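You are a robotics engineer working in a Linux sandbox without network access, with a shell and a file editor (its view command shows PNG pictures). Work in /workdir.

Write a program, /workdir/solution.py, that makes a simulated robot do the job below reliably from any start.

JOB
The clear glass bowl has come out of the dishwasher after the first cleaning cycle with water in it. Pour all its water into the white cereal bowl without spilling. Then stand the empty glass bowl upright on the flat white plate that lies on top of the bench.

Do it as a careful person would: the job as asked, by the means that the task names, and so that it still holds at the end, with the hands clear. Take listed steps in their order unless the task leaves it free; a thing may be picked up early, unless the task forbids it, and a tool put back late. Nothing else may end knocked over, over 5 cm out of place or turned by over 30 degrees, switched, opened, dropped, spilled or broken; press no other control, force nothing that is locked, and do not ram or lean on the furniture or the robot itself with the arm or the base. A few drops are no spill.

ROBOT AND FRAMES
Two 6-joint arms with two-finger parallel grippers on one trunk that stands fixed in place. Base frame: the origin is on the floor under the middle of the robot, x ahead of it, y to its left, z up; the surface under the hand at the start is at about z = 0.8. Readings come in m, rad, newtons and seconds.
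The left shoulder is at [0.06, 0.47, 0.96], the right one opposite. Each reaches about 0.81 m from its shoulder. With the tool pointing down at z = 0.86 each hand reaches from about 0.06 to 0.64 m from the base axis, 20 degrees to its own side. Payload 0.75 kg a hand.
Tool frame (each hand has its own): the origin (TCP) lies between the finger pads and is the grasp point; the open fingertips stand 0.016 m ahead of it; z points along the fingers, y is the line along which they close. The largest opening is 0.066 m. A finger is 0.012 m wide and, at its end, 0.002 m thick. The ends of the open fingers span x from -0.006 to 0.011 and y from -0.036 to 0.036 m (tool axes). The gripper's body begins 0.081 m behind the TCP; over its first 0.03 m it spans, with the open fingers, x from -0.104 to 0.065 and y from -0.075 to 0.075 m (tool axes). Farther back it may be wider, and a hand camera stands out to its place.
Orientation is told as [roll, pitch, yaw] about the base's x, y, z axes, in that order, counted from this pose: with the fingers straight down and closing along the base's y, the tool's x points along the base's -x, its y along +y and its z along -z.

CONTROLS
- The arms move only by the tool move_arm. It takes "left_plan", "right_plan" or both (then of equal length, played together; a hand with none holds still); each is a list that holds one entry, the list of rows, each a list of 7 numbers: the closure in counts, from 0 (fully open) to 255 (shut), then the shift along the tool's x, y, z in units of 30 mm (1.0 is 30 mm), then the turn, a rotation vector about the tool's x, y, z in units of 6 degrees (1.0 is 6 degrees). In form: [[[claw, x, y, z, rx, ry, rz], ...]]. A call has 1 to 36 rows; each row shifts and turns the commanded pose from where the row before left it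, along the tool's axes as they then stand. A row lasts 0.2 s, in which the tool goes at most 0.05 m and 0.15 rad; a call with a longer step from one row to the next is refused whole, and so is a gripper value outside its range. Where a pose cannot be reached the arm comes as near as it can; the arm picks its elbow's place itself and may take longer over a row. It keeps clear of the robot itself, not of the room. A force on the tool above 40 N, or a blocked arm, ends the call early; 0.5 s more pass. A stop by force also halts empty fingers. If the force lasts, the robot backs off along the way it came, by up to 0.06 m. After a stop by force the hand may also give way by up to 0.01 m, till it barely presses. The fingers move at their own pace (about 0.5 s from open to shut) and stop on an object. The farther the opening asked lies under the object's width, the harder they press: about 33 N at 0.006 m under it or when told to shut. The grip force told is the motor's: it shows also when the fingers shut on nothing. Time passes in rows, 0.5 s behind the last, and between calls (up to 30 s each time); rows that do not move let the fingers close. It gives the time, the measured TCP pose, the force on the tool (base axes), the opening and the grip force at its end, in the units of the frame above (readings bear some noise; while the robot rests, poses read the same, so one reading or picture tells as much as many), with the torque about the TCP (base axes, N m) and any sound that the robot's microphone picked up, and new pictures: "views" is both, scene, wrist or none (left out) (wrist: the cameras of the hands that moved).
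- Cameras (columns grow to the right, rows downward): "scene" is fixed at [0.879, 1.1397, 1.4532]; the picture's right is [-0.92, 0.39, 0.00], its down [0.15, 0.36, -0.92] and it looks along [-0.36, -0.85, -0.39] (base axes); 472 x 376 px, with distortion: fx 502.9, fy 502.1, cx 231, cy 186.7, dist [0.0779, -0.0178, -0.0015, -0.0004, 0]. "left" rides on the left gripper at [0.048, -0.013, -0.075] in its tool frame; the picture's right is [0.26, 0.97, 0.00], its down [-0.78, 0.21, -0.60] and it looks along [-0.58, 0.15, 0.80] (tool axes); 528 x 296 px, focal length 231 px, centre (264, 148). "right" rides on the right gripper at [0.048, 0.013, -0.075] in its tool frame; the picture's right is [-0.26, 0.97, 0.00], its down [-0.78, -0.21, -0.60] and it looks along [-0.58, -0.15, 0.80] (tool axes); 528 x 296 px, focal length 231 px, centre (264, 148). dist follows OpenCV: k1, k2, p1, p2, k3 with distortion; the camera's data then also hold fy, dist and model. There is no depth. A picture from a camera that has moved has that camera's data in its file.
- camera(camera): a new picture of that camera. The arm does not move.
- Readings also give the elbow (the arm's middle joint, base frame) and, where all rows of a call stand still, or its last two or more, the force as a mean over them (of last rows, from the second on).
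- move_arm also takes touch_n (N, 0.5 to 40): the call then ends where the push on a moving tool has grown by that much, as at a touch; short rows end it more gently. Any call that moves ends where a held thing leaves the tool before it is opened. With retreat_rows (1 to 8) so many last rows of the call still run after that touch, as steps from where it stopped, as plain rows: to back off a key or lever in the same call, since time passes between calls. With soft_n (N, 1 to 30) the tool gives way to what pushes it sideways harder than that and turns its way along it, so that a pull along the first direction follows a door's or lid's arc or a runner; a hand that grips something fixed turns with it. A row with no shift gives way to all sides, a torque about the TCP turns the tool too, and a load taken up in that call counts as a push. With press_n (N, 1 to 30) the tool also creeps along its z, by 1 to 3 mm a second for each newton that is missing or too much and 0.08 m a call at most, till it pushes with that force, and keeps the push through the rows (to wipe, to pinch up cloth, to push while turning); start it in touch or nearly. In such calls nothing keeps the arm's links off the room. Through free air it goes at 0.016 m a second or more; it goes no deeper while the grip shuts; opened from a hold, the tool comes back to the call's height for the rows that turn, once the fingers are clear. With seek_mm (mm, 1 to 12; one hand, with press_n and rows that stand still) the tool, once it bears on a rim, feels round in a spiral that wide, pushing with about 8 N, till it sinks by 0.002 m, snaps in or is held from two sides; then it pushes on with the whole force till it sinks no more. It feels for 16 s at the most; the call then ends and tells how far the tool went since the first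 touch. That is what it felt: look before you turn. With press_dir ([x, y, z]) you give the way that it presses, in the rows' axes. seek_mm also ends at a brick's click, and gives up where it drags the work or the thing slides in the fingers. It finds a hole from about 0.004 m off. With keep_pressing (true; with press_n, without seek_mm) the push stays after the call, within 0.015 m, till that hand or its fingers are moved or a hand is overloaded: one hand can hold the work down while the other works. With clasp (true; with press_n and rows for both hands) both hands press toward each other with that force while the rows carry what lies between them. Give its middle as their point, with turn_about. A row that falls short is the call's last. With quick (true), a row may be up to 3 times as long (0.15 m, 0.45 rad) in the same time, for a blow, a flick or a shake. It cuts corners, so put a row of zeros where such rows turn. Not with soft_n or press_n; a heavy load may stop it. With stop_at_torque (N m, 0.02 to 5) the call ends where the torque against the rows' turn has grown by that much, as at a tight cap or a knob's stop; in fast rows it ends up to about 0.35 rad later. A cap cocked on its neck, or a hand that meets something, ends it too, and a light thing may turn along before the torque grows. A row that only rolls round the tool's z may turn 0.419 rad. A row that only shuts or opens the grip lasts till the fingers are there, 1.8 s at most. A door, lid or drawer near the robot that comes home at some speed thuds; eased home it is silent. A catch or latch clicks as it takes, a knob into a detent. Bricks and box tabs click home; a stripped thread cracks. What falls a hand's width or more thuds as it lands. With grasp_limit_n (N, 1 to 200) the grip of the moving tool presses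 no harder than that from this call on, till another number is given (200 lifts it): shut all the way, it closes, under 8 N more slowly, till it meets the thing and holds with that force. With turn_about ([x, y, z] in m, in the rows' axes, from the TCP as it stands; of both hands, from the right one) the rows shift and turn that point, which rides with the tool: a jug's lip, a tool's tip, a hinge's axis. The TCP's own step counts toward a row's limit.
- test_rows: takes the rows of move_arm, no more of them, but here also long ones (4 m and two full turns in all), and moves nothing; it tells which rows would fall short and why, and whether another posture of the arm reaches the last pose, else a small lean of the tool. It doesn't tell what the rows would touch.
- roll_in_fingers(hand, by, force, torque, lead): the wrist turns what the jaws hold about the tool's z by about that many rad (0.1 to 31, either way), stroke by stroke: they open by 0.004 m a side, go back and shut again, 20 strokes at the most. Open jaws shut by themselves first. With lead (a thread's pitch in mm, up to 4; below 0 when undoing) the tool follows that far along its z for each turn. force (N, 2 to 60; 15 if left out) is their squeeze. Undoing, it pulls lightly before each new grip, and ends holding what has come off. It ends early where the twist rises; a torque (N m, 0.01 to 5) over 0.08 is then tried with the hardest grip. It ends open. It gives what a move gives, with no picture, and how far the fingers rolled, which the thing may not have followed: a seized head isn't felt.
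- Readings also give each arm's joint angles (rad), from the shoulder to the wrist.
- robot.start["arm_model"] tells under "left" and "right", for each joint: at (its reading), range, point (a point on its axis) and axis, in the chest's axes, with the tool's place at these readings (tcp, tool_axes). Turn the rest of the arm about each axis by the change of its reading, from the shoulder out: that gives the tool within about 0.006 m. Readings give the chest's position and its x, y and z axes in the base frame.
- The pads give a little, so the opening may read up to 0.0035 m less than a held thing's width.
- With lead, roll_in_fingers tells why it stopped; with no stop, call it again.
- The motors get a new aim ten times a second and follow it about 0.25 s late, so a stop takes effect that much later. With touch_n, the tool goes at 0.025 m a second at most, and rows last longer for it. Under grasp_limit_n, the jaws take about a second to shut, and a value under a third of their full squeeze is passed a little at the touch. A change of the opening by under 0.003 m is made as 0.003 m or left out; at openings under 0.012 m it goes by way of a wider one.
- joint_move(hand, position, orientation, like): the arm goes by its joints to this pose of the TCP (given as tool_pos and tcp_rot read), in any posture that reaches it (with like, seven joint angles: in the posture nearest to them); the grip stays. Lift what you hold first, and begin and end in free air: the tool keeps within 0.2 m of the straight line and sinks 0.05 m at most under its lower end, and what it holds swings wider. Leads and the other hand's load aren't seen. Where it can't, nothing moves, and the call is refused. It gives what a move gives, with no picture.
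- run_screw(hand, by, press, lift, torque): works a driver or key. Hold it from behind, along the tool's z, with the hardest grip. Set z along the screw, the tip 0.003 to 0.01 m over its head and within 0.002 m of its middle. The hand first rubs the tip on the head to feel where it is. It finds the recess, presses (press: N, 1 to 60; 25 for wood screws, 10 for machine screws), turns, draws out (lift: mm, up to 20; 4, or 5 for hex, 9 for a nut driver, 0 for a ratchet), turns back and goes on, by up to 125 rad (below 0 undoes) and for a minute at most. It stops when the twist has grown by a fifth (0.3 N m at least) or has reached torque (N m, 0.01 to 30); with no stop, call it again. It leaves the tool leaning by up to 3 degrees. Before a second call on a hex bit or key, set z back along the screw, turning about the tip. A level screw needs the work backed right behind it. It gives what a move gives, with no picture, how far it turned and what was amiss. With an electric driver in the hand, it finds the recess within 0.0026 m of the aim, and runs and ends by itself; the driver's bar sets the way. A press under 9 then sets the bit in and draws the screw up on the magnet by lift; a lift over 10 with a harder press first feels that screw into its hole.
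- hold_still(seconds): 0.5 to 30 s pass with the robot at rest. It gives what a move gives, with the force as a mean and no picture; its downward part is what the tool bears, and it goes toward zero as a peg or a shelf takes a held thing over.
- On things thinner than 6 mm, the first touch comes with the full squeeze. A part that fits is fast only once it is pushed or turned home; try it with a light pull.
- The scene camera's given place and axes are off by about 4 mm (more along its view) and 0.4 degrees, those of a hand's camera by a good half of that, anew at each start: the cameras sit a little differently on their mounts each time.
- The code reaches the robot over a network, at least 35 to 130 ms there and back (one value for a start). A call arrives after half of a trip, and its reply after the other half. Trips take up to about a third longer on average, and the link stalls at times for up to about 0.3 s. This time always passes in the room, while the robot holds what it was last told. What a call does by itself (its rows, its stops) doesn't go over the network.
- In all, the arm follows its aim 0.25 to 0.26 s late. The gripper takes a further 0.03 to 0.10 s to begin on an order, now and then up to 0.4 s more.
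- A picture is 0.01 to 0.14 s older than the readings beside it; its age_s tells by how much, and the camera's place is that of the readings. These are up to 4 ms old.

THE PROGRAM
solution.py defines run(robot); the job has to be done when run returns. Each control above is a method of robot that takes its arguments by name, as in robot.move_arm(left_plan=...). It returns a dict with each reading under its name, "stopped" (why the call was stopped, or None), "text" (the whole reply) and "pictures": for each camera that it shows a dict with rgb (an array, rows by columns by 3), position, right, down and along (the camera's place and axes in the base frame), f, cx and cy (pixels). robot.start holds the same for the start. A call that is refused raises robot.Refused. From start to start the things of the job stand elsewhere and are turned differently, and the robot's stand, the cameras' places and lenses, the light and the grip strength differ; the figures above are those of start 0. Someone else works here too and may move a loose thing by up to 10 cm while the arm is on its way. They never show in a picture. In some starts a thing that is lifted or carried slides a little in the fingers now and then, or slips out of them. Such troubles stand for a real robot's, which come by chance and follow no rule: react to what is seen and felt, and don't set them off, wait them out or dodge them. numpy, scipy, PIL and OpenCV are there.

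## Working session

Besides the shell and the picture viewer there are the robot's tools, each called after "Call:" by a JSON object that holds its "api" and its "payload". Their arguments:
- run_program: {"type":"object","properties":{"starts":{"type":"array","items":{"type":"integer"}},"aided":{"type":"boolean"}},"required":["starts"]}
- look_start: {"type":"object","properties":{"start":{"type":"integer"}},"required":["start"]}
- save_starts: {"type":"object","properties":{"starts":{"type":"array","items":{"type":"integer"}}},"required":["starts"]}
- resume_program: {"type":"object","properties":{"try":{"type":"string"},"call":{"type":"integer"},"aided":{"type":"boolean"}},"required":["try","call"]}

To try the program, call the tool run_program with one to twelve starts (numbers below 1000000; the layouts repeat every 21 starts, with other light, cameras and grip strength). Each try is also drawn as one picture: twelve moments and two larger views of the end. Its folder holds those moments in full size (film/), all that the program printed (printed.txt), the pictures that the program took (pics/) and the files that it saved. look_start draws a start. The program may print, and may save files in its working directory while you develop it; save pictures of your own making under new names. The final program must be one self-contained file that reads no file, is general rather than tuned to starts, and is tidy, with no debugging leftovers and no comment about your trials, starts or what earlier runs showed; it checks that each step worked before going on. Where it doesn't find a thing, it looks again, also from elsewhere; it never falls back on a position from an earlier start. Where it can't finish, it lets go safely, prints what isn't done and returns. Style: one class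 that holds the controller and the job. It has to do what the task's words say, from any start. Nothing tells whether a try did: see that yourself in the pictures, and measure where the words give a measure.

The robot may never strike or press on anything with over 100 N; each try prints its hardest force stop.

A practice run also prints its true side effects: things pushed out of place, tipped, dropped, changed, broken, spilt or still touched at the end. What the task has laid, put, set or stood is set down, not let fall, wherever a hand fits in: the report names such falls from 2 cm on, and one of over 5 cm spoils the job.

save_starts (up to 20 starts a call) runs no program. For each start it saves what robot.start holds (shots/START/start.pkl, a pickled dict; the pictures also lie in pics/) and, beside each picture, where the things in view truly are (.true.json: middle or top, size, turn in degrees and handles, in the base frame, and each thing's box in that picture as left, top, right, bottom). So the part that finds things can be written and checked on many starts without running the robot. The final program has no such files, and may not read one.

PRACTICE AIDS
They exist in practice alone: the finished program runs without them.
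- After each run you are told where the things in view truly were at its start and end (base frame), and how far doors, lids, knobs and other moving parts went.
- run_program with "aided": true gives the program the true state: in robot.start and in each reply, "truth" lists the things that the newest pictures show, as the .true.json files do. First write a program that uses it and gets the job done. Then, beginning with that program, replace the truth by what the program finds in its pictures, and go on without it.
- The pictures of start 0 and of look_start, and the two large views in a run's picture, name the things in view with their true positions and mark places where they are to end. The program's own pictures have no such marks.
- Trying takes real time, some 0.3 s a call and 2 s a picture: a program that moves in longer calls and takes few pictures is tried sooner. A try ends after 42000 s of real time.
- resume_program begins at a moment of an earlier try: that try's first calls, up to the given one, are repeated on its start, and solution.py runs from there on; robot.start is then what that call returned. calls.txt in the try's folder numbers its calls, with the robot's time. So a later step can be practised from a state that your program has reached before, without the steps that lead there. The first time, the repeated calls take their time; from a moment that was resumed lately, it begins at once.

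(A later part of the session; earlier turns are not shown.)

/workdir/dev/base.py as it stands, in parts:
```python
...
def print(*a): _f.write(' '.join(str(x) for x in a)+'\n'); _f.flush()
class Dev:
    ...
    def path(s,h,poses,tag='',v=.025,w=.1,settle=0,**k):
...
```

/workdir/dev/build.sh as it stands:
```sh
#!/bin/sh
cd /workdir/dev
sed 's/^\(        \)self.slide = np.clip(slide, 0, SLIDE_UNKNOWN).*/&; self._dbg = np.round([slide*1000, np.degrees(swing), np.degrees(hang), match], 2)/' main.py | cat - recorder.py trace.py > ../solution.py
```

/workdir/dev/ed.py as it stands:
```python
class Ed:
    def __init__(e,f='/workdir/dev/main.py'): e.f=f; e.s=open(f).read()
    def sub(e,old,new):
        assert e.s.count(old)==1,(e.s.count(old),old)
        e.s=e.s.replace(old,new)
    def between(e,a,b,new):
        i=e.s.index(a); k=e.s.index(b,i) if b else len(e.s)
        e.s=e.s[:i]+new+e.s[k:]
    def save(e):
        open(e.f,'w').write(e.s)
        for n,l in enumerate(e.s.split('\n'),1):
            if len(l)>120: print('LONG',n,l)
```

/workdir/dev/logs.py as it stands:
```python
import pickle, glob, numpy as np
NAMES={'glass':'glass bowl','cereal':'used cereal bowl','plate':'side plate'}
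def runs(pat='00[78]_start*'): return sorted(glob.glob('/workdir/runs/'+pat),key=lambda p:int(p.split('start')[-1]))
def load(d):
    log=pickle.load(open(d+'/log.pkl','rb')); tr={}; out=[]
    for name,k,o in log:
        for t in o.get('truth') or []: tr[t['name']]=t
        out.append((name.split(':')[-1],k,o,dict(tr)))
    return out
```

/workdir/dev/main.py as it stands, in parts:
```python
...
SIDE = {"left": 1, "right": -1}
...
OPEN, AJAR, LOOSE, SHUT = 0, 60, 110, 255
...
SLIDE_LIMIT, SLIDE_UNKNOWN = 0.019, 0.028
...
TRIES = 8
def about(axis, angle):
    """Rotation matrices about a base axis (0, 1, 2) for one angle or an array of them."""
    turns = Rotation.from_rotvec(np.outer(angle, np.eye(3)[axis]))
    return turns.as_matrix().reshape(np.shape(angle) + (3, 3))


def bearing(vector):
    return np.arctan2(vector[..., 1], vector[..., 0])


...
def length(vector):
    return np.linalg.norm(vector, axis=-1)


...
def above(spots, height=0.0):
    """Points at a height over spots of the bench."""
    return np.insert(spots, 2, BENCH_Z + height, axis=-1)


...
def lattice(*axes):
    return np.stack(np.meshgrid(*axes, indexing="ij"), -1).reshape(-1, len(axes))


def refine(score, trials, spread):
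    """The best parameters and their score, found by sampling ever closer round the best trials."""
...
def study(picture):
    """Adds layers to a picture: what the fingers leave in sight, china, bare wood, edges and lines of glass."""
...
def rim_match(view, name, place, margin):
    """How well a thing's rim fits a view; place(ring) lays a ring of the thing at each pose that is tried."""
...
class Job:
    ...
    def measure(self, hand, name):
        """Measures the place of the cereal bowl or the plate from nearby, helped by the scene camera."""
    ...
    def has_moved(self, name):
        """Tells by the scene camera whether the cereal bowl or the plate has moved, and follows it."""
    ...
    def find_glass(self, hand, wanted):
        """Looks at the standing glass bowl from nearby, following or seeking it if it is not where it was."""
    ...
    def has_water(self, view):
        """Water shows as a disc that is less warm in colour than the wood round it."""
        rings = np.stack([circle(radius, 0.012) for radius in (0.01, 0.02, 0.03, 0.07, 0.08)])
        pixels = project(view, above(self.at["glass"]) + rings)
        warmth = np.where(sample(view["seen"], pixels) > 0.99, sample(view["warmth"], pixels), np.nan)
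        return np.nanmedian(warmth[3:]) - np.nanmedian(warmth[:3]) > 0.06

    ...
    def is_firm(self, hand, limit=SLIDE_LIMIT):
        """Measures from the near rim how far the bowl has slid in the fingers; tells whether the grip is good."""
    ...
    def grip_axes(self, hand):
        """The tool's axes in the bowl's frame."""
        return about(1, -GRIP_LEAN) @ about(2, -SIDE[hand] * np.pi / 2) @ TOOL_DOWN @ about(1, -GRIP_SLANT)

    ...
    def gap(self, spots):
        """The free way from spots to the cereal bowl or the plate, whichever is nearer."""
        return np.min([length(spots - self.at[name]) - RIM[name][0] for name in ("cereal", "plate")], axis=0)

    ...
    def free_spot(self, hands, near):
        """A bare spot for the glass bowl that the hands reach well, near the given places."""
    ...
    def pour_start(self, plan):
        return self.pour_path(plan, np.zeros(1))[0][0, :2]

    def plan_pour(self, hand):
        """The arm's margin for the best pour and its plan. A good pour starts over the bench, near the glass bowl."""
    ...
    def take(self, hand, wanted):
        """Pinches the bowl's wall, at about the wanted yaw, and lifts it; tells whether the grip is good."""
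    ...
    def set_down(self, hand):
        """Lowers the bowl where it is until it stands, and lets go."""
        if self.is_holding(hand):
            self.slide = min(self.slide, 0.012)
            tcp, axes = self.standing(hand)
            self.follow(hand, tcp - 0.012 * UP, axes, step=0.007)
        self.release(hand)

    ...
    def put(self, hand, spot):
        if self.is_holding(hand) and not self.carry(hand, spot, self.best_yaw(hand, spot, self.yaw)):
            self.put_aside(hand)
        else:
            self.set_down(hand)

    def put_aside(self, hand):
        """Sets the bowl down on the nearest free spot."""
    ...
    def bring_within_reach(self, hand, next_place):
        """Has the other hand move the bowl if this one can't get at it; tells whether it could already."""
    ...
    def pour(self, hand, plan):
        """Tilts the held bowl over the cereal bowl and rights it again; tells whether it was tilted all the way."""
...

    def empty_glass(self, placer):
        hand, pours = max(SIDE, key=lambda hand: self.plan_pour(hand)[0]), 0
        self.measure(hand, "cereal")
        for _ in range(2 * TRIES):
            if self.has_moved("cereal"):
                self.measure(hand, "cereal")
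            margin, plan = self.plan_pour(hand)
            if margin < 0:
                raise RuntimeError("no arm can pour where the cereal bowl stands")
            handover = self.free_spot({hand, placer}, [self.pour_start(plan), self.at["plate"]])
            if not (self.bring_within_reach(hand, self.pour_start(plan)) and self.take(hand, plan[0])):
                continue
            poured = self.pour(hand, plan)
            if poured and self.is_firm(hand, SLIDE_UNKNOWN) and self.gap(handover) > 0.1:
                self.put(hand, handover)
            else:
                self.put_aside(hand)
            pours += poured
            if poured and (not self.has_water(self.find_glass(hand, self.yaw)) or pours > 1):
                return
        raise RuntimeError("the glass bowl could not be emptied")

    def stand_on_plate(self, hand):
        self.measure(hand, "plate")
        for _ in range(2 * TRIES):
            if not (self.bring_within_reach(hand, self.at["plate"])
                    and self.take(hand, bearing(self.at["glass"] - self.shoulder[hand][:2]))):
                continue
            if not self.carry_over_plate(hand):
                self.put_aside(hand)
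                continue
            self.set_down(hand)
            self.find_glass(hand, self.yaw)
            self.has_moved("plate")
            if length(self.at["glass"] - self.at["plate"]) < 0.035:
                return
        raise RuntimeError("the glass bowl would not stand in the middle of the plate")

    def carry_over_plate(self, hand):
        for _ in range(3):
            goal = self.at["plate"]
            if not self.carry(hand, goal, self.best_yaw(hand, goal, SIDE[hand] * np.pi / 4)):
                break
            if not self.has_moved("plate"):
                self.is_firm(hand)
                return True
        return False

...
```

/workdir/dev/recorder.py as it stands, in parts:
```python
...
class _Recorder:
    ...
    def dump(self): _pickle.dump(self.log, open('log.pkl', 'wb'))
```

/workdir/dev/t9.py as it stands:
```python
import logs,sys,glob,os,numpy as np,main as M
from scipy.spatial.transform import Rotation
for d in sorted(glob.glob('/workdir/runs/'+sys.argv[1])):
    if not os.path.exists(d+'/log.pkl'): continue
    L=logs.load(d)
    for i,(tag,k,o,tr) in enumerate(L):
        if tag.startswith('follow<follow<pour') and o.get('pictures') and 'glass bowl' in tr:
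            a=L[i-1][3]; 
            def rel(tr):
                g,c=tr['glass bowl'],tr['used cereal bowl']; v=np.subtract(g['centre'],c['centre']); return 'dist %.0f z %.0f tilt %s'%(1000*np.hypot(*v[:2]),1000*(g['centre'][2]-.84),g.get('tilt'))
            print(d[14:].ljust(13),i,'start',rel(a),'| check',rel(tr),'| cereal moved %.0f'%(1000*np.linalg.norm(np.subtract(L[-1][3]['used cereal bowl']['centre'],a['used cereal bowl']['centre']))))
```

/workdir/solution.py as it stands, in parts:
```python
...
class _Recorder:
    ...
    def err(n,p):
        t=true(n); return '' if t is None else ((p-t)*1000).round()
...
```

View /tmp/a.png

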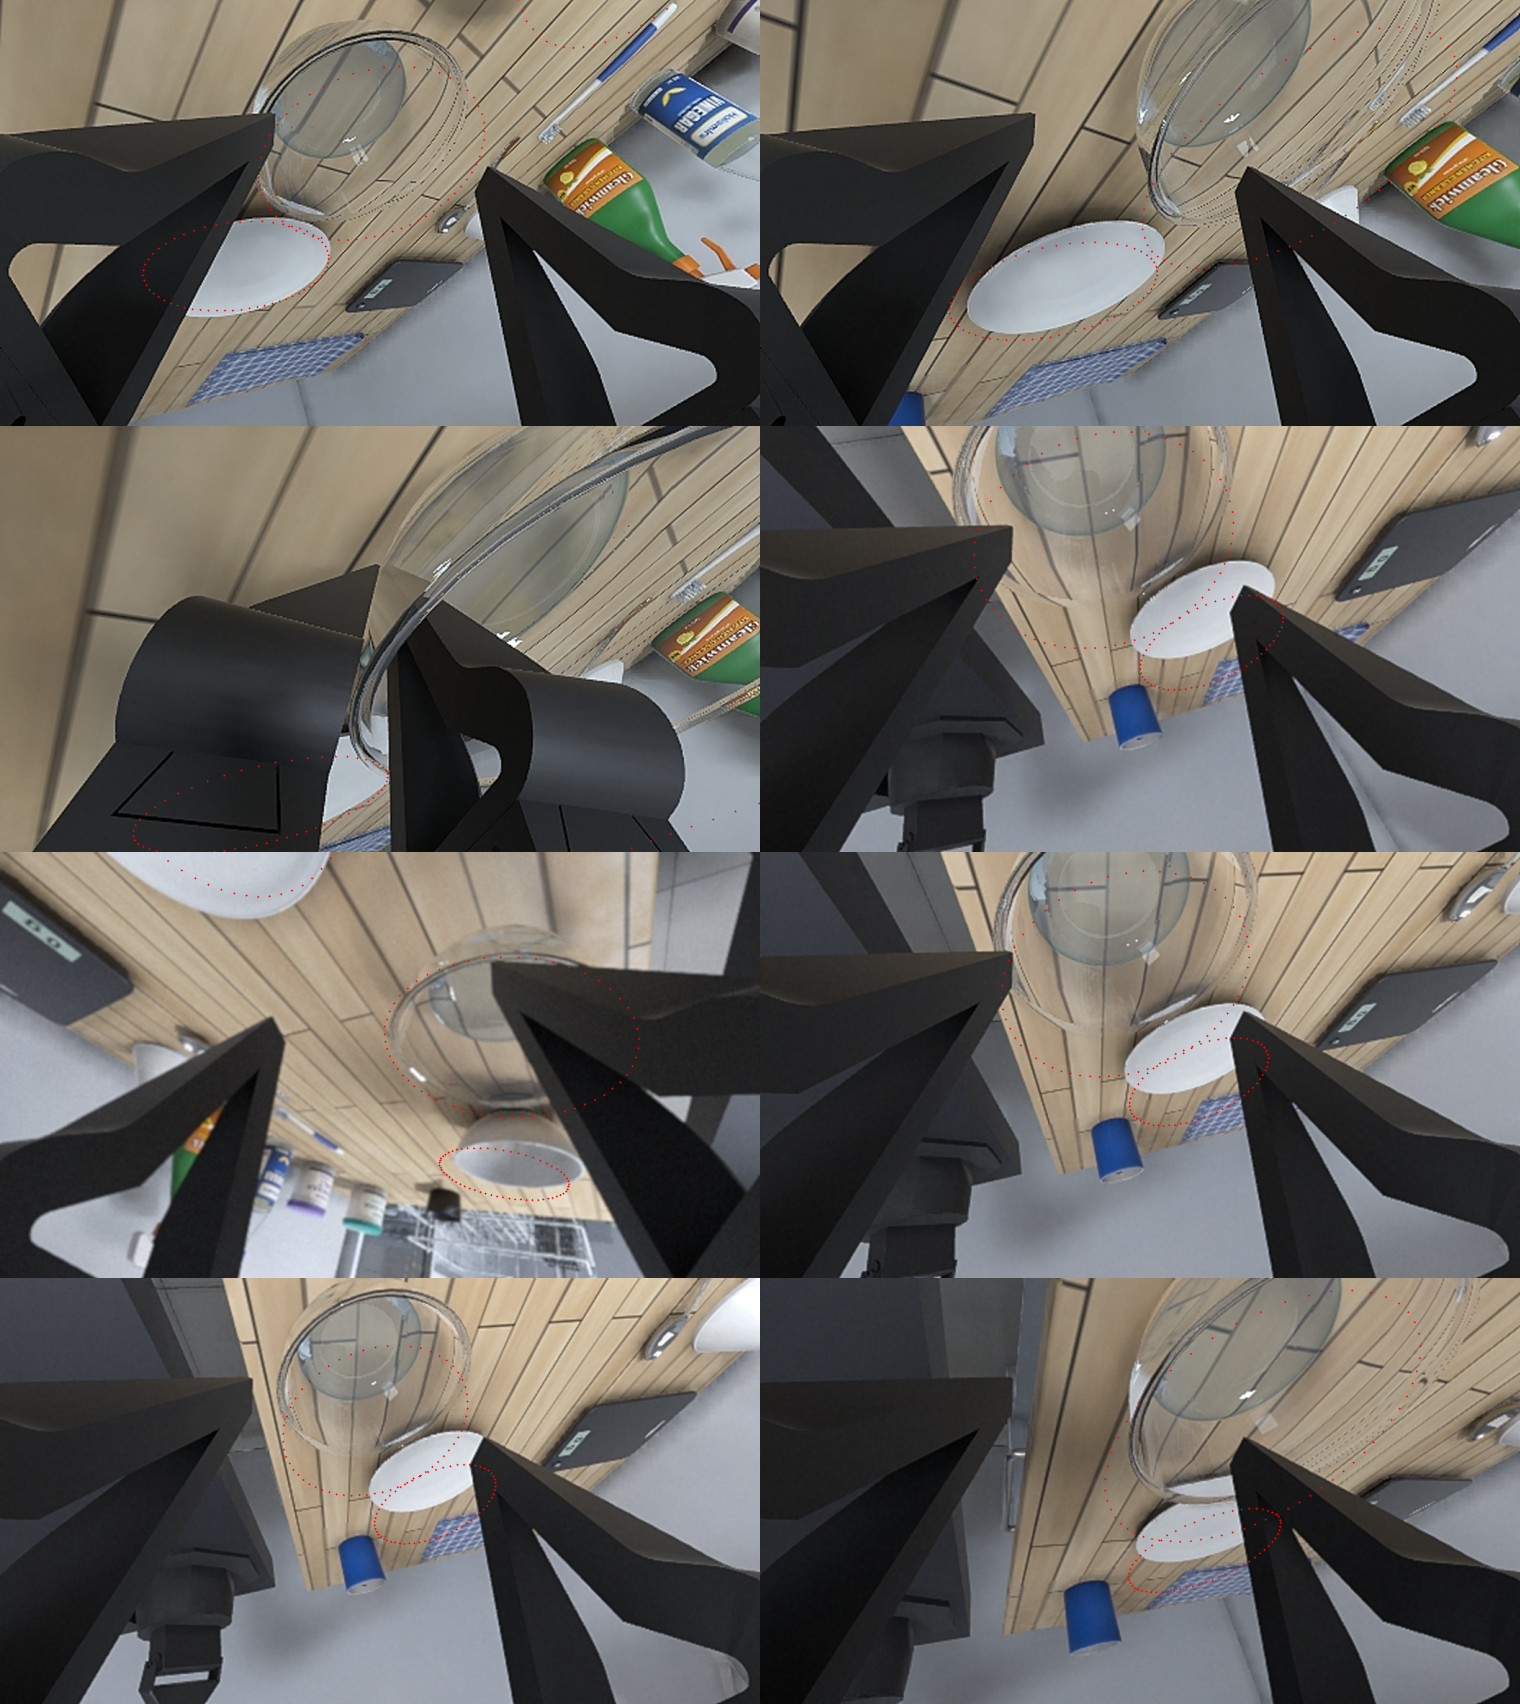

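```bash
cd /workdir/dev; cat > t10.py <<'EOF'
import logs,sys,glob,numpy as np,pickle,os,re
from multiprocessing import Pool
import main as M
from scipy.spatial.transform import Rotation
np.set_printoptions(precision=2,suppress=True,linewidth=170)
def fitfull(view,spot,span,base,zs,kz,kt,rad=None):
    pivot=view['pivot']
    def place(trials):
        tilt=Rotation.from_rotvec(np.insert(trials[:,3:],2,0,axis=1)).as_matrix()
        feet=M.above(spot,base)+trials[:,None,:3]-pivot
        return lambda ring: pivot+(feet+ring)@tilt
    score=lambda t: M.rim_match(view,'glass',place(t),0.004)-kt*M.length(t[:,3:])**2-kz*t[:,2]**2
    steps=np.arange(-span,span+.001,.004)
    best,m=M.refine(score,M.lattice(steps,steps,[-.012,0,.012] if zs else [0],[0],[0]),[.004,.004,zs,.04,.04])
    return best,M.rim_match(view,'glass',place(best[None]),0.004)[0]
def work(d):
    out=[]
    try: L=logs.load(d)
    except Exception: return out
    txt=open(d+'/out.txt').read()
    firm={int(a):float(b) for a,b in re.findall(r'firm (\d+) \w+ \w+ slide \d+ \[ *(-?[\d.]+)',txt)}
    for i,(tag,k,o,tr) in enumerate(L):
        if not tag.startswith('follow<follow<take') or not o.get('pictures') or 'glass bowl' not in tr: continue
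        hand=list(o['pictures'])[0]
        if o[hand+'_gripper_width']<0.05 or L[i+1][2].get('pictures'): continue
        nxt=[j for j in firm if i<j<i+7]
        if not nxt: continue
        p=np.array(o[hand+'_tool_pos']);A=Rotation.from_euler('xyz',o[hand+'_tcp_rot']).as_matrix()@M.TOOL_DOWN
        view=dict(M.study(o['pictures'][hand]),pivot=p)
        G=M.Job.grip_axes(None,hand); B=A@G.T; yaw=M.bearing(B[:,0])
        t=tr['glass bowl']; true=np.array(t['centre'][:2]); base=0.006 if t['centre'][2]>0.843 else 0
        pinch=M.PINCH-M.GRIP_DEPTH*M.about(1,-M.GRIP_LEAN)[:,2]
        h=(0.8+pinch[2]-p[2])/A[2,2]; g=(p+h*A[:,2]-M.about(2,yaw)@pinch)[:2]
        res=[fitfull(view,g,0.016,base,*a) for a in((0,0,3),(0.004,50,3),(0.004,50,1),(0.004,10,0.3))]
        out.append((d[14:],i,hand,firm[min(nxt)],g-true,res,L[min(nxt)][3]['glass bowl'].get('tilt')))
    return out
if __name__=='__main__':
    ds=[d for d in sorted(glob.glob('/workdir/runs/0*_start*')) if os.path.exists(d+'/log.pkl') and int(d.split('/')[-1][:3])>=24]
    with Pool(2) as P: R=sum(P.map(work,ds),[])
    pickle.dump(R,open('/tmp/t10.pkl','wb'))
    s=np.array([r[3] for r in R]); print(len(R))
    for v in range(4):
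        z=np.array([r[5][v][0][2] for r in R])*1000; m=np.array([r[5][v][1] for r in R]); e=np.array([M.length(r[4]+r[5][v][0][:2]) for r in R])*1000
        print(v,'match %.2f min %.2f'%(m.mean(),m.min()),'dz %.1f +- %.1f'%(z.mean(),z.std()),'corr',np.corrcoef(z,s)[0,1].round(2) if v else '', 'slide sd %.1f resid %.1f'%(s.std(),(s+z).std()),'err %.1f max %.0f'%(e.mean(),e.max()))
    for r in R:
        if r[3]>14 or 'start43' in r[0]: print(*r[:4],'tilt',r[6],*[(b*[1e3,1e3,1e3,57,57]).round().astype(int).tolist()+[round(float(m),2)] for b,m in (r[5][0],r[5][2],r[5][3])])
EOF
time python3 t10.py
```

```text
116
0 match 0.38 min 0.24 dz 0.0 +- 0.0 corr  slide sd 6.1 resid 6.1 err 11.7 max 37
1 match 0.41 min 0.26 dz -8.9 +- 6.3 corr -0.28 slide sd 6.1 resid 7.4 err 11.2 max 34
2 match 0.41 min 0.28 dz -8.6 +- 5.6 corr -0.23 slide sd 6.1 resid 7.3 err 10.5 max 34
3 match 0.41 min 0.29 dz -9.9 +- 6.6 corr -0.21 slide sd 6.1 resid 8.0 err 10.9 max 35
025_start11 12 left 14.61 tilt 3 [1, 3, 0, -5, 0, 0.35] [1, -7, -14, -2, 1, 0.42] [1, -7, -14, -2, 1, 0.42]
025_start15 33 right 15.84 tilt 1 [2, 1, 0, 2, 1, 0.37] [1, 6, -9, 0, 3, 0.42] [1, 6, -9, 0, 3, 0.42]
028_start10 33 right 14.94 tilt 4 [-3, -6, 0, 5, 4, 0.43] [-8, 4, -10, 4, 4, 0.44] [-8, 3, -11, 3, 4, 0.44]
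028_start16 12 left 21.04 tilt 9 [-4, 1, 0, -3, 0, 0.27] [13, -6, -12, 3, -3, 0.36] [13, -6, -13, 3, -3, 0.36]
028_start43 12 left 7.15 tilt 7 [-8, -10, 0, -7, 3, 0.48] [-4, -12, -5, -6, 4, 0.49] [-3, -13, -8, -5, 5, 0.5]
028_start43 26 left 5.33 tilt 7 [-6, -5, 0, -2, 4, 0.36] [0, -9, -4, 0, 1, 0.34] [-2, -9, -7, -1, 5, 0.37]
028_start43 39 left 2.72 tilt 7 [-6, -1, 0, -1, 2, 0.3] [0, -5, -8, 1, 1, 0.32] [4, -4, -2, 1, -6, 0.33]
028_start43 53 left 1.98 tilt 6 [0, -10, 0, 0, 0, 0.32] [4, -11, -10, 4, 0, 0.37] [13, -14, -10, 6, -9, 0.51]
028_start43 79 right 8.99 tilt 4 [-3, -6, 0, 0, 2, 0.37] [-5, -1, -8, -1, 0, 0.41] [-3, 6, -18, -3, -4, 0.44]
029_start43 12 left 8.54 tilt 5 [-7, -11, 0, -6, 3, 0.46] [-2, -14, -5, -9, 2, 0.52] [-1, -12, -8, -4, 4, 0.5]
029_start43 33 right 8.29 tilt 2 [-1, 3, 0, 2, 2, 0.45] [-1, 3, -1, 1, 2, 0.45] [-4, 11, -13, -2, 2, 0.46]
029_start52 35 left 17.3 tilt 3 [-1, 1, 0, -4, -5, 0.35] [7, -11, -12, -4, -3, 0.37] [7, -11, -17, -3, -2, 0.37]
029_start53 12 left 14.61 tilt 3 [0, 6, 0, -2, 0, 0.38] [-2, -6, -10, -3, 1, 0.42] [-2, -6, -9, -3, 1, 0.42]
029_start58 13 left 24.17 tilt 13 [-1, 13, 0, -4, -2, 0.31] [0, 13, -1, -3, -2, 0.31] [2, 7, -6, -7, -1, 0.32]
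029_start58 23 left 24.08 tilt 14 [-14, -1, 0, -5, 0, 0.28] [4, -12, -18, -4, -3, 0.34] [4, -10, -22, -2, -1, 0.34]
029_start58 33 left 19.37 tilt 11 [-10, 7, 0, -4, -1, 0.27] [8, -5, -15, 2, -2, 0.3] [11, 0, -18, 2, -5, 0.33]
029_start58 43 left 21.12 tilt 11 [-2, 4, 0, -5, -2, 0.29] [-3, -2, -1, -8, -2, 0.32] [-3, -2, -2, -8, -2, 0.31]
029_start58 53 left 19.06 tilt 10 [-7, 1, 0, -3, -1, 0.28] [13, -1, -20, 3, -1, 0.33] [12, -2, -20, 2, -1, 0.33]
029_start58 64 left 19.04 tilt 12 [-3, 6, 0, -4, -1, 0.3] [-4, 6, 0, -4, -1, 0.29] [-5, 6, 3, -5, -2, 0.3]
029_start58 75 left 19.28 tilt 14 [-14, 10, 0, -1, -4, 0.25] [1, 7, -14, 2, -3, 0.3] [4, 6, -13, 1, -4, 0.29]
029_start58 86 left 18.89 tilt 11 [-6, 3, 0, -2, -1, 0.24] [9, -2, -15, 1, -2, 0.28] [12, -1, -24, 0, 1, 0.3]
029_start62 13 right 18.56 tilt 7 [8, 2, 0, 5, 1, 0.39] [3, 7, -6, 3, 3, 0.41] [1, 6, -4, 6, 4, 0.42]
real	0m7.590s
user	0m11.975s
sys	0m0.832s
```

```bash
cd /workdir/dev; cp main.py main_029.py; python3 - <<'EOF'
from ed import Ed
e=Ed()
e.sub('''        """Pinches the bowl's wall, at about the wanted yaw, and lifts it; tells whether the grip is good."""
        self.slide = 0.0
''','''        """Pinches the bowl's wall, at about the wanted yaw, and lifts it; tells whether the grip is good.

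        So as not to repeat a fault, a hand's further tries come from other sides and reach a little deeper.
        """
        wanted += 0.5 * np.sin(2 * self.tries[hand])
        self.slide = -min(0.003 + 0.004 * self.tries[hand], 0.011)
        self.tries[hand] += 1
''')
e.sub('''        self.claw = {hand: OPEN for hand in SIDE}
''','''        self.claw = {hand: OPEN for hand in SIDE}
        self.tries = {hand: 0 for hand in SIDE}
''')
e.sub('0.3 if lost else 0.22','0.33 if lost else 0.27')
e.sub('"_gripper_width"] < 0.008','"_gripper_width"] < 0.01')
e.save()
EOF
./build.sh; sed -i 's/self.tries = {hand: 0 for/self.tries = {hand: 2 for/' ../solution.py; grep -n "self.tries = " ../solution.py; cat > sumry.py <<'EOF'
import sys,glob,re
for d in sorted(glob.glob('/workdir/runs/'+sys.argv[1])):
    t=open(d+'/out.txt').read()
    f=re.findall(r'firm \d+ (\w)\w+ (\w)\w+ slide \d+ \[ *(-?[\d.]+) +(-?[\d.]+) +(-?[\d.]+) +([\d.]+) *\] w ([\d.]+).*?(?:tilt (\d+)|$)',t,re.M)
    g=re.findall(r'wrist glass 0.12 \[.*?\] (-?[\d.]+) move \[ *(-?\d+)\. +(-?\d+)\.\] err(?: \[ *(-?\d+)\. +(-?\d+)\.\])?',t)
    print(d[14:],'takes',t.count('> take'),'surveys',t.count('> survey'),'stops',t.count('FOLLOW FAILED'),re.findall(r'END t (\S+)',t))
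    print('   firm',' '.join('%s%s%.0f/%.0f/w%.1f/t%s'%(h,'' if ok=='T' else '!',float(s),float(sw),1000*float(w),tl) for h,ok,s,sw,hg,m,w,tl in f))
    print('   find',' '.join('%s(%s,%s|%s,%s)'%x for x in g))
EOF
python3 sumry.py '029_start6*'
```

```text
155:        self.tries = {hand: 2 for hand in SIDE}
029_start60 takes 2 surveys 1 stops 0 ['95.3']
   firm l8/-2/w4.4/t6 l9/-5/w4.0/t4 l8/-7/w4.0/t28 l14/-9/w4.0/t8 r-1/1/w4.0/t2 r7/5/w3.6/t4
   find 0.42(-24,3|-11,4) 0.57(2,-7|4,10) 0.46(0,-12|4,-2) 0.33(10,1|0,1)
029_start62 takes 3 surveys 1 stops 0 ['141.4']
   firm r19/-8/w5.1/t7 l10/-2/w3.9/t0 l9/-3/w3.9/t2 l10/-3/w3.9/t29 l9/-4/w3.9/t3 r11/-0/w5.1/t4 r12/0/w5.1/t2
   find 0.45(-3,-6|2,-9) 0.55(11,5|3,1) 0.57(1,-6|4,3) 0.49(-13,-13|-10,-10) 0.47(-6,-20|-2,-5)
029_start64 takes 2 surveys 1 stops 0 ['97.9']
   firm l9/2/w4.6/t7 l9/2/w4.6/t8 l9/1/w4.6/t38 l10/2/w4.6/t7 r9/0/w3.8/t2 r14/-2/w3.8/t1
   find 0.52(-3,-15|-0,-5) 0.27(25,28|13,14) 0.41(-15,-16|-2,-1) 0.56(5,-4|3,-5) 0.53(-4,-3|1,-5)
```

Call:
{"api": "run_program", "payload": {"starts": [58,52,64,3,8,2], "aided": true}}

```text
start 58: the program ran to its end; ended at 87 s after 43 calls; force stops 0; side effects: none; picture: runs/030_start58/film.png
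truly, at the start (base frame, m): glass bowl middle [0.479, 0.038, 0.84], turned -177.0 degrees; used cereal bowl middle [0.482, 0.239, 0.834], turned 60.0 degrees; side plate middle [0.505, -0.2, 0.81], turned 114.0 degrees
truly, at the end (base frame, m): glass bowl middle [0.501, -0.199, 0.846], turned 123.0 degrees; used cereal bowl middle [0.482, 0.239, 0.834], turned 60.0 degrees; side plate middle [0.505, -0.2, 0.81], turned 114.0 degrees; used mug middle [0.4, -0.518, 0.847], turned -90.0 degrees
truly, parts that move: left bench drawer slides from 0 (shut) to 420 (open) mm: 0 at the start, 0 to 0 on the way, 0 at the end; right bench drawer slides from 0 (shut) to 420 (open) mm: 0 at the start, 0 to 0 on the way, 0 at the end; kitchen scale tare button slides from 0 (shut) to 2 (open) mm: -0 at the start, -0 to -0 on the way, -0 at the end

start 52: the program ran to its end; ended at 108 s after 50 calls; force stops 0; side effects: none; picture: runs/030_start52/film.png
truly, at the start (base frame, m): glass bowl middle [0.333, -0.092, 0.84], turned -90.0 degrees; used cereal bowl middle [0.37, 0.148, 0.834], turned -124.0 degrees; side plate middle [0.457, -0.321, 0.81], turned 165.0 degrees
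truly, at the end (base frame, m): glass bowl middle [0.447, -0.337, 0.846], turned -173.0 degrees; used cereal bowl middle [0.37, 0.148, 0.834], turned -124.0 degrees; side plate middle [0.457, -0.321, 0.81], turned 165.0 degrees; used mug middle [0.35, -0.568, 0.847], turned -90.0 degrees
truly, parts that move: right bench drawer slides from 0 (shut) to 420 (open) mm: 0 at the start, 0 to 0 on the way, 0 at the end; kitchen scale tare button slides from 0 (shut) to 2 (open) mm: -0 at the start, -0 to -0 on the way, -0 at the end

start 64: the program ran to its end; ended at 104 s after 48 calls; force stops 0; side effects: none; picture: runs/030_start64/film.png
truly, at the start (base frame, m): glass bowl middle [0.372, -0.08, 0.84], turned 175.0 degrees; used cereal bowl middle [0.351, 0.141, 0.834], turned 162.0 degrees; side plate middle [0.394, -0.338, 0.81], turned 50.0 degrees
truly, at the end (base frame, m): glass bowl middle [0.388, -0.335, 0.846], turned 88.0 degrees; used cereal bowl middle [0.351, 0.141, 0.834], turned 162.0 degrees; side plate middle [0.394, -0.338, 0.81], turned 50.0 degrees; used mug middle [0.4, -0.568, 0.847], turned -90.0 degrees
truly, parts that move: left bench drawer slides from 0 (shut) to 420 (open) mm: 0 at the start, 0 to 0 on the way, 0 at the end; right bench drawer slides from 0 (shut) to 420 (open) mm: 0 at the start, 0 to 0 on the way, 0 at the end; kitchen scale tare button slides from 0 (shut) to 2 (open) mm: -0 at the start, -0 to -0 on the way, -0 at the end

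start 3: the program ran to its end; ended at 116 s after 63 calls; force stops 0; side effects: none; picture: runs/030_start3/film.png
truly, at the start (base frame, m): glass bowl middle [0.48, 0.085, 0.84], turned -90.0 degrees; used cereal bowl middle [0.444, 0.328, 0.834], turned 97.0 degrees; side plate middle [0.493, -0.17, 0.81], turned 109.0 degrees
truly, at the end (base frame, m): glass bowl middle [0.496, -0.174, 0.846], turned -165.0 degrees; used cereal bowl middle [0.444, 0.328, 0.834], turned 97.0 degrees; side plate middle [0.493, -0.17, 0.81], turned 109.0 degrees; used mug middle [0.4, -0.518, 0.847], turned -90.0 degrees
truly, parts that move: left bench drawer slides from 0 (shut) to 420 (open) mm: 0 at the start, 0 to 0 on the way, 0 at the end; right bench drawer slides from 0 (shut) to 420 (open) mm: 0 at the start, 0 to 0 on the way, 0 at the end; kitchen scale tare button slides from 0 (shut) to 2 (open) mm: -0 at the start, -0 to -0 on the way, -0 at the end

start 8: the program ran to its end; ended at 123 s after 64 calls; force stops 0; side effects: none; picture: runs/030_start8/film.png
truly, at the start (base frame, m): glass bowl middle [0.446, 0.052, 0.84], turned 141.0 degrees; used cereal bowl middle [0.432, 0.318, 0.834], turned 126.0 degrees; side plate middle [0.451, -0.278, 0.81], turned -156.0 degrees
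truly, at the end (base frame, m): glass bowl middle [0.447, -0.285, 0.846], turned 43.0 degrees; used cereal bowl middle [0.432, 0.318, 0.834], turned 126.0 degrees; side plate middle [0.451, -0.278, 0.81], turned -156.0 degrees; used mug middle [0.4, -0.518, 0.847], turned -90.0 degrees
truly, parts that move: left bench drawer slides from 0 (shut) to 420 (open) mm: 0 at the start, 0 to 0 on the way, 0 at the end; right bench drawer slides from 0 (shut) to 420 (open) mm: 0 at the start, 0 to 0 on the way, 0 at the end

start 2: the program ran to its end; ended at 109 s after 53 calls; force stops 0; side effects: none; picture: runs/030_start2/film.png
truly, at the start (base frame, m): glass bowl middle [0.368, 0.112, 0.84], turned 35.0 degrees; used cereal bowl middle [0.335, 0.342, 0.834], turned -108.0 degrees; side plate middle [0.434, -0.139, 0.81], turned -108.0 degrees; used mug middle [0.35, -0.518, 0.847], turned -90.0 degrees; measuring cup middle [0.574, 0.507, 0.828], turned -125.0 degrees
truly, at the end (base frame, m): glass bowl middle [0.412, -0.133, 0.846], turned -79.0 degrees; used cereal bowl middle [0.335, 0.342, 0.834], turned -108.0 degrees; side plate middle [0.434, -0.139, 0.81], turned -108.0 degrees; used mug middle [0.35, -0.518, 0.847], turned -90.0 degrees
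truly, parts that move: right bench drawer slides from 0 (shut) to 420 (open) mm: 0 at the start, 0 to 0 on the way, 0 at the end
```

```bash
cd /workdir/dev; cat ../runs/030_start*/printed.txt | head; python3 sumry.py '030_start*'; python3 t9.py '030_start*'
```

```text
030_start2 takes 3 surveys 1 stops 0 ['109.1']
   firm l-5/-1/w7.7/t2 l-6/-0/w7.7/t1 l-7/-4/w7.7/t32 l-7/-0/w7.3/t1 r!-8/-2/w6.6/t7 r-8/-5/w8.4/t6 r!30/20/w8.4/t2
   find 0.43(8,-7|0,-9) 0.45(-12,-8|-2,-12) 0.61(-10,3|-13,-9) 0.59(3,-16|-1,-8) 0.55(-21,4|-9,1)
030_start3 takes 4 surveys 1 stops 0 ['116.4']
   firm l!-8/3/w5.9/t1 l-10/3/w6.3/t2 l-3/-5/w4.0/t2 l-4/-10/w4.0/t30 l15/-6/w4.0/t5 r!30/19/w5.9/t3 r-1/0/w5.6/t2 r-3/-1/w5.6/t1
   find 0.55(17,16|2,6) 0.56(-6,7|-5,6) 0.55(4,2|-2,3) 0.67(11,-9|9,-5) 0.52(2,-4|2,0) 0.4(0,-12|5,-15)
030_start52 takes 3 surveys 1 stops 0 ['108.2']
   firm l9/-9/w4.1/t2 l12/-5/w4.1/t4 l13/-4/w4.1/t30 l9/-2/w3.8/t5 r8/-1/w4.3/t3 r8/0/w4.3/t2
   find 0.34(-15,34|2,26) 0.52(-12,2|-10,28) 0.49(-10,15|2,28) 0.47(-8,-35|-6,-7) 0.58(3,-1|-3,-9) 0.33(87,-1|6,-12) 0.39(77,-1|-4,-12) 0.47(6,-2|2,-13) 0.44(-9,-11|-1,1)
030_start58 takes 2 surveys 1 stops 0 ['87.4']
   firm l6/-3/w4.2/t9 l6/-4/w4.2/t12 l7/-6/w4.2/t21 l6/-8/w3.8/t12 r4/3/w3.8/t1 r17/0/w3.4/t5
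   find 0.45(28,20|-21,12) 0.44(-6,-9|-18,15) 0.64(19,-16|0,-1) 0.38(-6,4|-8,1)
030_start64 takes 3 surveys 1 stops 0 ['103.7']
   firm l-0/0/w4.6/t7 l-0/-1/w4.6/t8 l-2/3/w4.6/t39 l-1/3/w4.6/t7 r7/3/w4.9/t0 r3/0/w4.9/t2
   find 0.45(7,-1|0,9) 0.44(13,21|1,2) 0.62(-15,-6|-14,-4) 0.37(83,-23|-10,-1) 0.5(75,-24|-18,-1) 0.66(15,-6|-3,-6) 0.47(-17,-2|-12,-6)
030_start8 takes 4 surveys 1 stops 0 ['123.1']
   firm l-3/-9/w6.2/t4 l!22/-16/w4.3/t4 l-8/-2/w7.9/t1 l-8/-2/w7.9/t3 l11/-2/w5.0/t30 l10/-2/w5.0/t2 r!-7/11/w7.7/t6 r0/3/w6.7/t5 r-0/5/w6.7/t1
   find 0.56(13,-4|2,-1) 0.51(-19,4|-11,0) 0.51(-5,11|-2,8) 0.52(9,-4|7,4) 0.49(4,-7|7,4) 0.47(13,-8|12,-5)
030_start2    18 start dist 207 z 35 tilt 1 | check dist 130 z 127 tilt 32 | cereal moved 0
030_start3    28 start dist 194 z 35 tilt 2 | check dist 121 z 117 tilt 30 | cereal moved 0
030_start52   19 start dist 202 z 50 tilt 4 | check dist 126 z 146 tilt 30 | cereal moved 0
030_start58   18 start dist 214 z 71 tilt 12 | check dist 126 z 123 tilt 21 | cereal moved 0
030_start64   18 start dist 165 z 22 tilt 8 | check dist 122 z 141 tilt 39 | cereal moved 0
030_start8    30 start dist 195 z 41 tilt 3 | check dist 115 z 112 tilt 30 | cereal moved 0
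```

```bash
cd /workdir/dev; python3 - <<'EOF'
from ed import Ed
e=Ed()
e.sub('''come from other sides and reach a little deeper.''','''come from other sides and reach to other depths.''')
e.sub('''-min(0.003 + 0.004 * self.tries[hand], 0.011)''','''-0.003 - 0.004 * (self.tries[hand] % 3)''')
e.between('    def empty_glass(','    def carry_over_plate','''    def empty_glass(self, placer):
        """Pours, sets the bowl down where the placing hand can take it, and looks whether it is empty."""
        hand, pours = max(SIDE, key=lambda hand: self.plan_pour(hand)[0]), 0
        self.measure(hand, "cereal")
        for _ in range(2 * TRIES):
            if self.has_moved("cereal"):
                self.measure(hand, "cereal")
            margin, plan = self.plan_pour(hand)
            if margin < 0:
                raise RuntimeError("no arm can pour where the cereal bowl stands")
            handover = self.free_spot({hand, placer}, [self.pour_start(plan), self.at["plate"]])
            if not (self.bring_within_reach(hand, self.pour_start(plan)) and self.take(hand, plan[0])):
                continue
            poured = self.pour(hand, plan)
            if poured and self.is_firm(hand, SLIDE_UNKNOWN) and self.gap(handover) > 0.1:
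                self.put(hand, handover)
            else:
                self.put_aside(hand)
            if poured and not self.has_water(self.find_glass(hand, self.yaw)):
                return
            pours += poured
            if pours > 1:
                print("The glass bowl was tipped past upright twice, but it could not be seen to be empty.")
                return
        raise RuntimeError("the glass bowl could not be emptied")

    def stand_on_plate(self, hand):
        """Stands the bowl on the plate, and looks whether it stands in the middle."""
        self.measure(hand, "plate")
        for _ in range(2 * TRIES):
            if not (self.bring_within_reach(hand, self.at["plate"])
                    and self.take(hand, bearing(self.at["glass"] - self.shoulder[hand][:2]))):
                continue
            if not self.carry_over_plate(hand):
                self.put_aside(hand)
                continue
            self.set_down(hand)
            self.find_glass(hand, self.yaw)
            self.has_moved("plate")
            if length(self.at["glass"] - self.at["plate"]) < 0.035:
                return
        raise RuntimeError("the glass bowl would not stand in the middle of the plate")

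''')
e.sub('was tipped past upright twice','was tilted all the way twice')
e.sub('''    def carry_over_plate(self, hand):
''','''    def carry_over_plate(self, hand):
        """Brings the held bowl over the plate, wherever that now is, and measures how it hangs in the fingers."""
''')
e.save()
EOF
cp main.py ../solution.py; python3 -m pyflakes ../solution.py 2>/dev/null; python3 -c "import sys; sys.path.insert(0,'..'); import solution"; awk 'length>120' ../solution.py; grep -n -i "truth\|debug\|open(\|pickle\|print" ../solution.py; wc -l ../solution.py; sed -n 1,36p ../solution.py
```

```text
650:                print("The glass bowl was tilted all the way twice, but it could not be seen to be empty.")
691:            print(f"Not done: {'; '.join(to_do)}. Reason: {trouble}.")
699 ../solution.py
"""Pours the glass bowl's water into the cereal bowl, then stands the glass bowl on the plate.

The glass bowl is pinched by its wall and carried low. The hand that reaches the cereal bowl pours and sets the
glass bowl down; the hand that reaches the plate takes it from there. The bowl's own frame has its origin under its
foot, z up its axis and x from the pinched wall to the lip that it pours over.
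"""
import cv2
import numpy as np
from scipy import ndimage
from scipy.spatial.transform import Rotation

UP = np.array([0.0, 0.0, 1.0])
TOOL_DOWN = np.diag([-1.0, 1.0, -1.0])
SIDE = {"left": 1, "right": -1}
OTHER = {"left": "right", "right": "left"}
UPPER_ARM, FOREARM, HAND = 0.306, 0.3, 0.2
OPEN, AJAR, LOOSE, SHUT = 0, 60, 110, 255

# The bench and the things on it, in metres. Rims, the berths that the carried glass bowl gives the other things
# and its wall are given as (radius, height).
BENCH_Z, STAND_X, STAND_Z = 0.8, 0.19, 0.84
CELL = 0.005
BENCH = np.stack(np.meshgrid(np.arange(0.2, 0.69, CELL), np.arange(-0.52, 0.521, CELL), indexing="ij"), -1)
RIM = {"plate": (0.1, 0.019), "cereal": (0.075, 0.067), "glass": (0.074, 0.078)}
TAKEN_FOR = {"plate": [], "cereal": ["plate"], "glass": ["plate", "cereal"]}
BERTH = {"plate": (0.125, 0.019), "cereal": (0.115, 0.075)}
WALL = [(0.04, 0.0), (0.06, 0.02), (0.07, 0.045), (0.08, 0.078)]
PLATE_WELL = 0.006
PINCH, LIP = np.array([-0.077, 0.0, 0.079]), np.array([0.078, 0.0, 0.079])

GRIP_DEPTH, GRIP_LEAN, GRIP_SLANT = 0.042, np.radians(20), np.radians(12)
CLEARANCE = 0.02
SLIDE_LIMIT, SLIDE_UNKNOWN = 0.019, 0.028
CHECK_TILT, DRY_TILT, FULL_TILT = 32, 90, 105
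TRIES = 8
```

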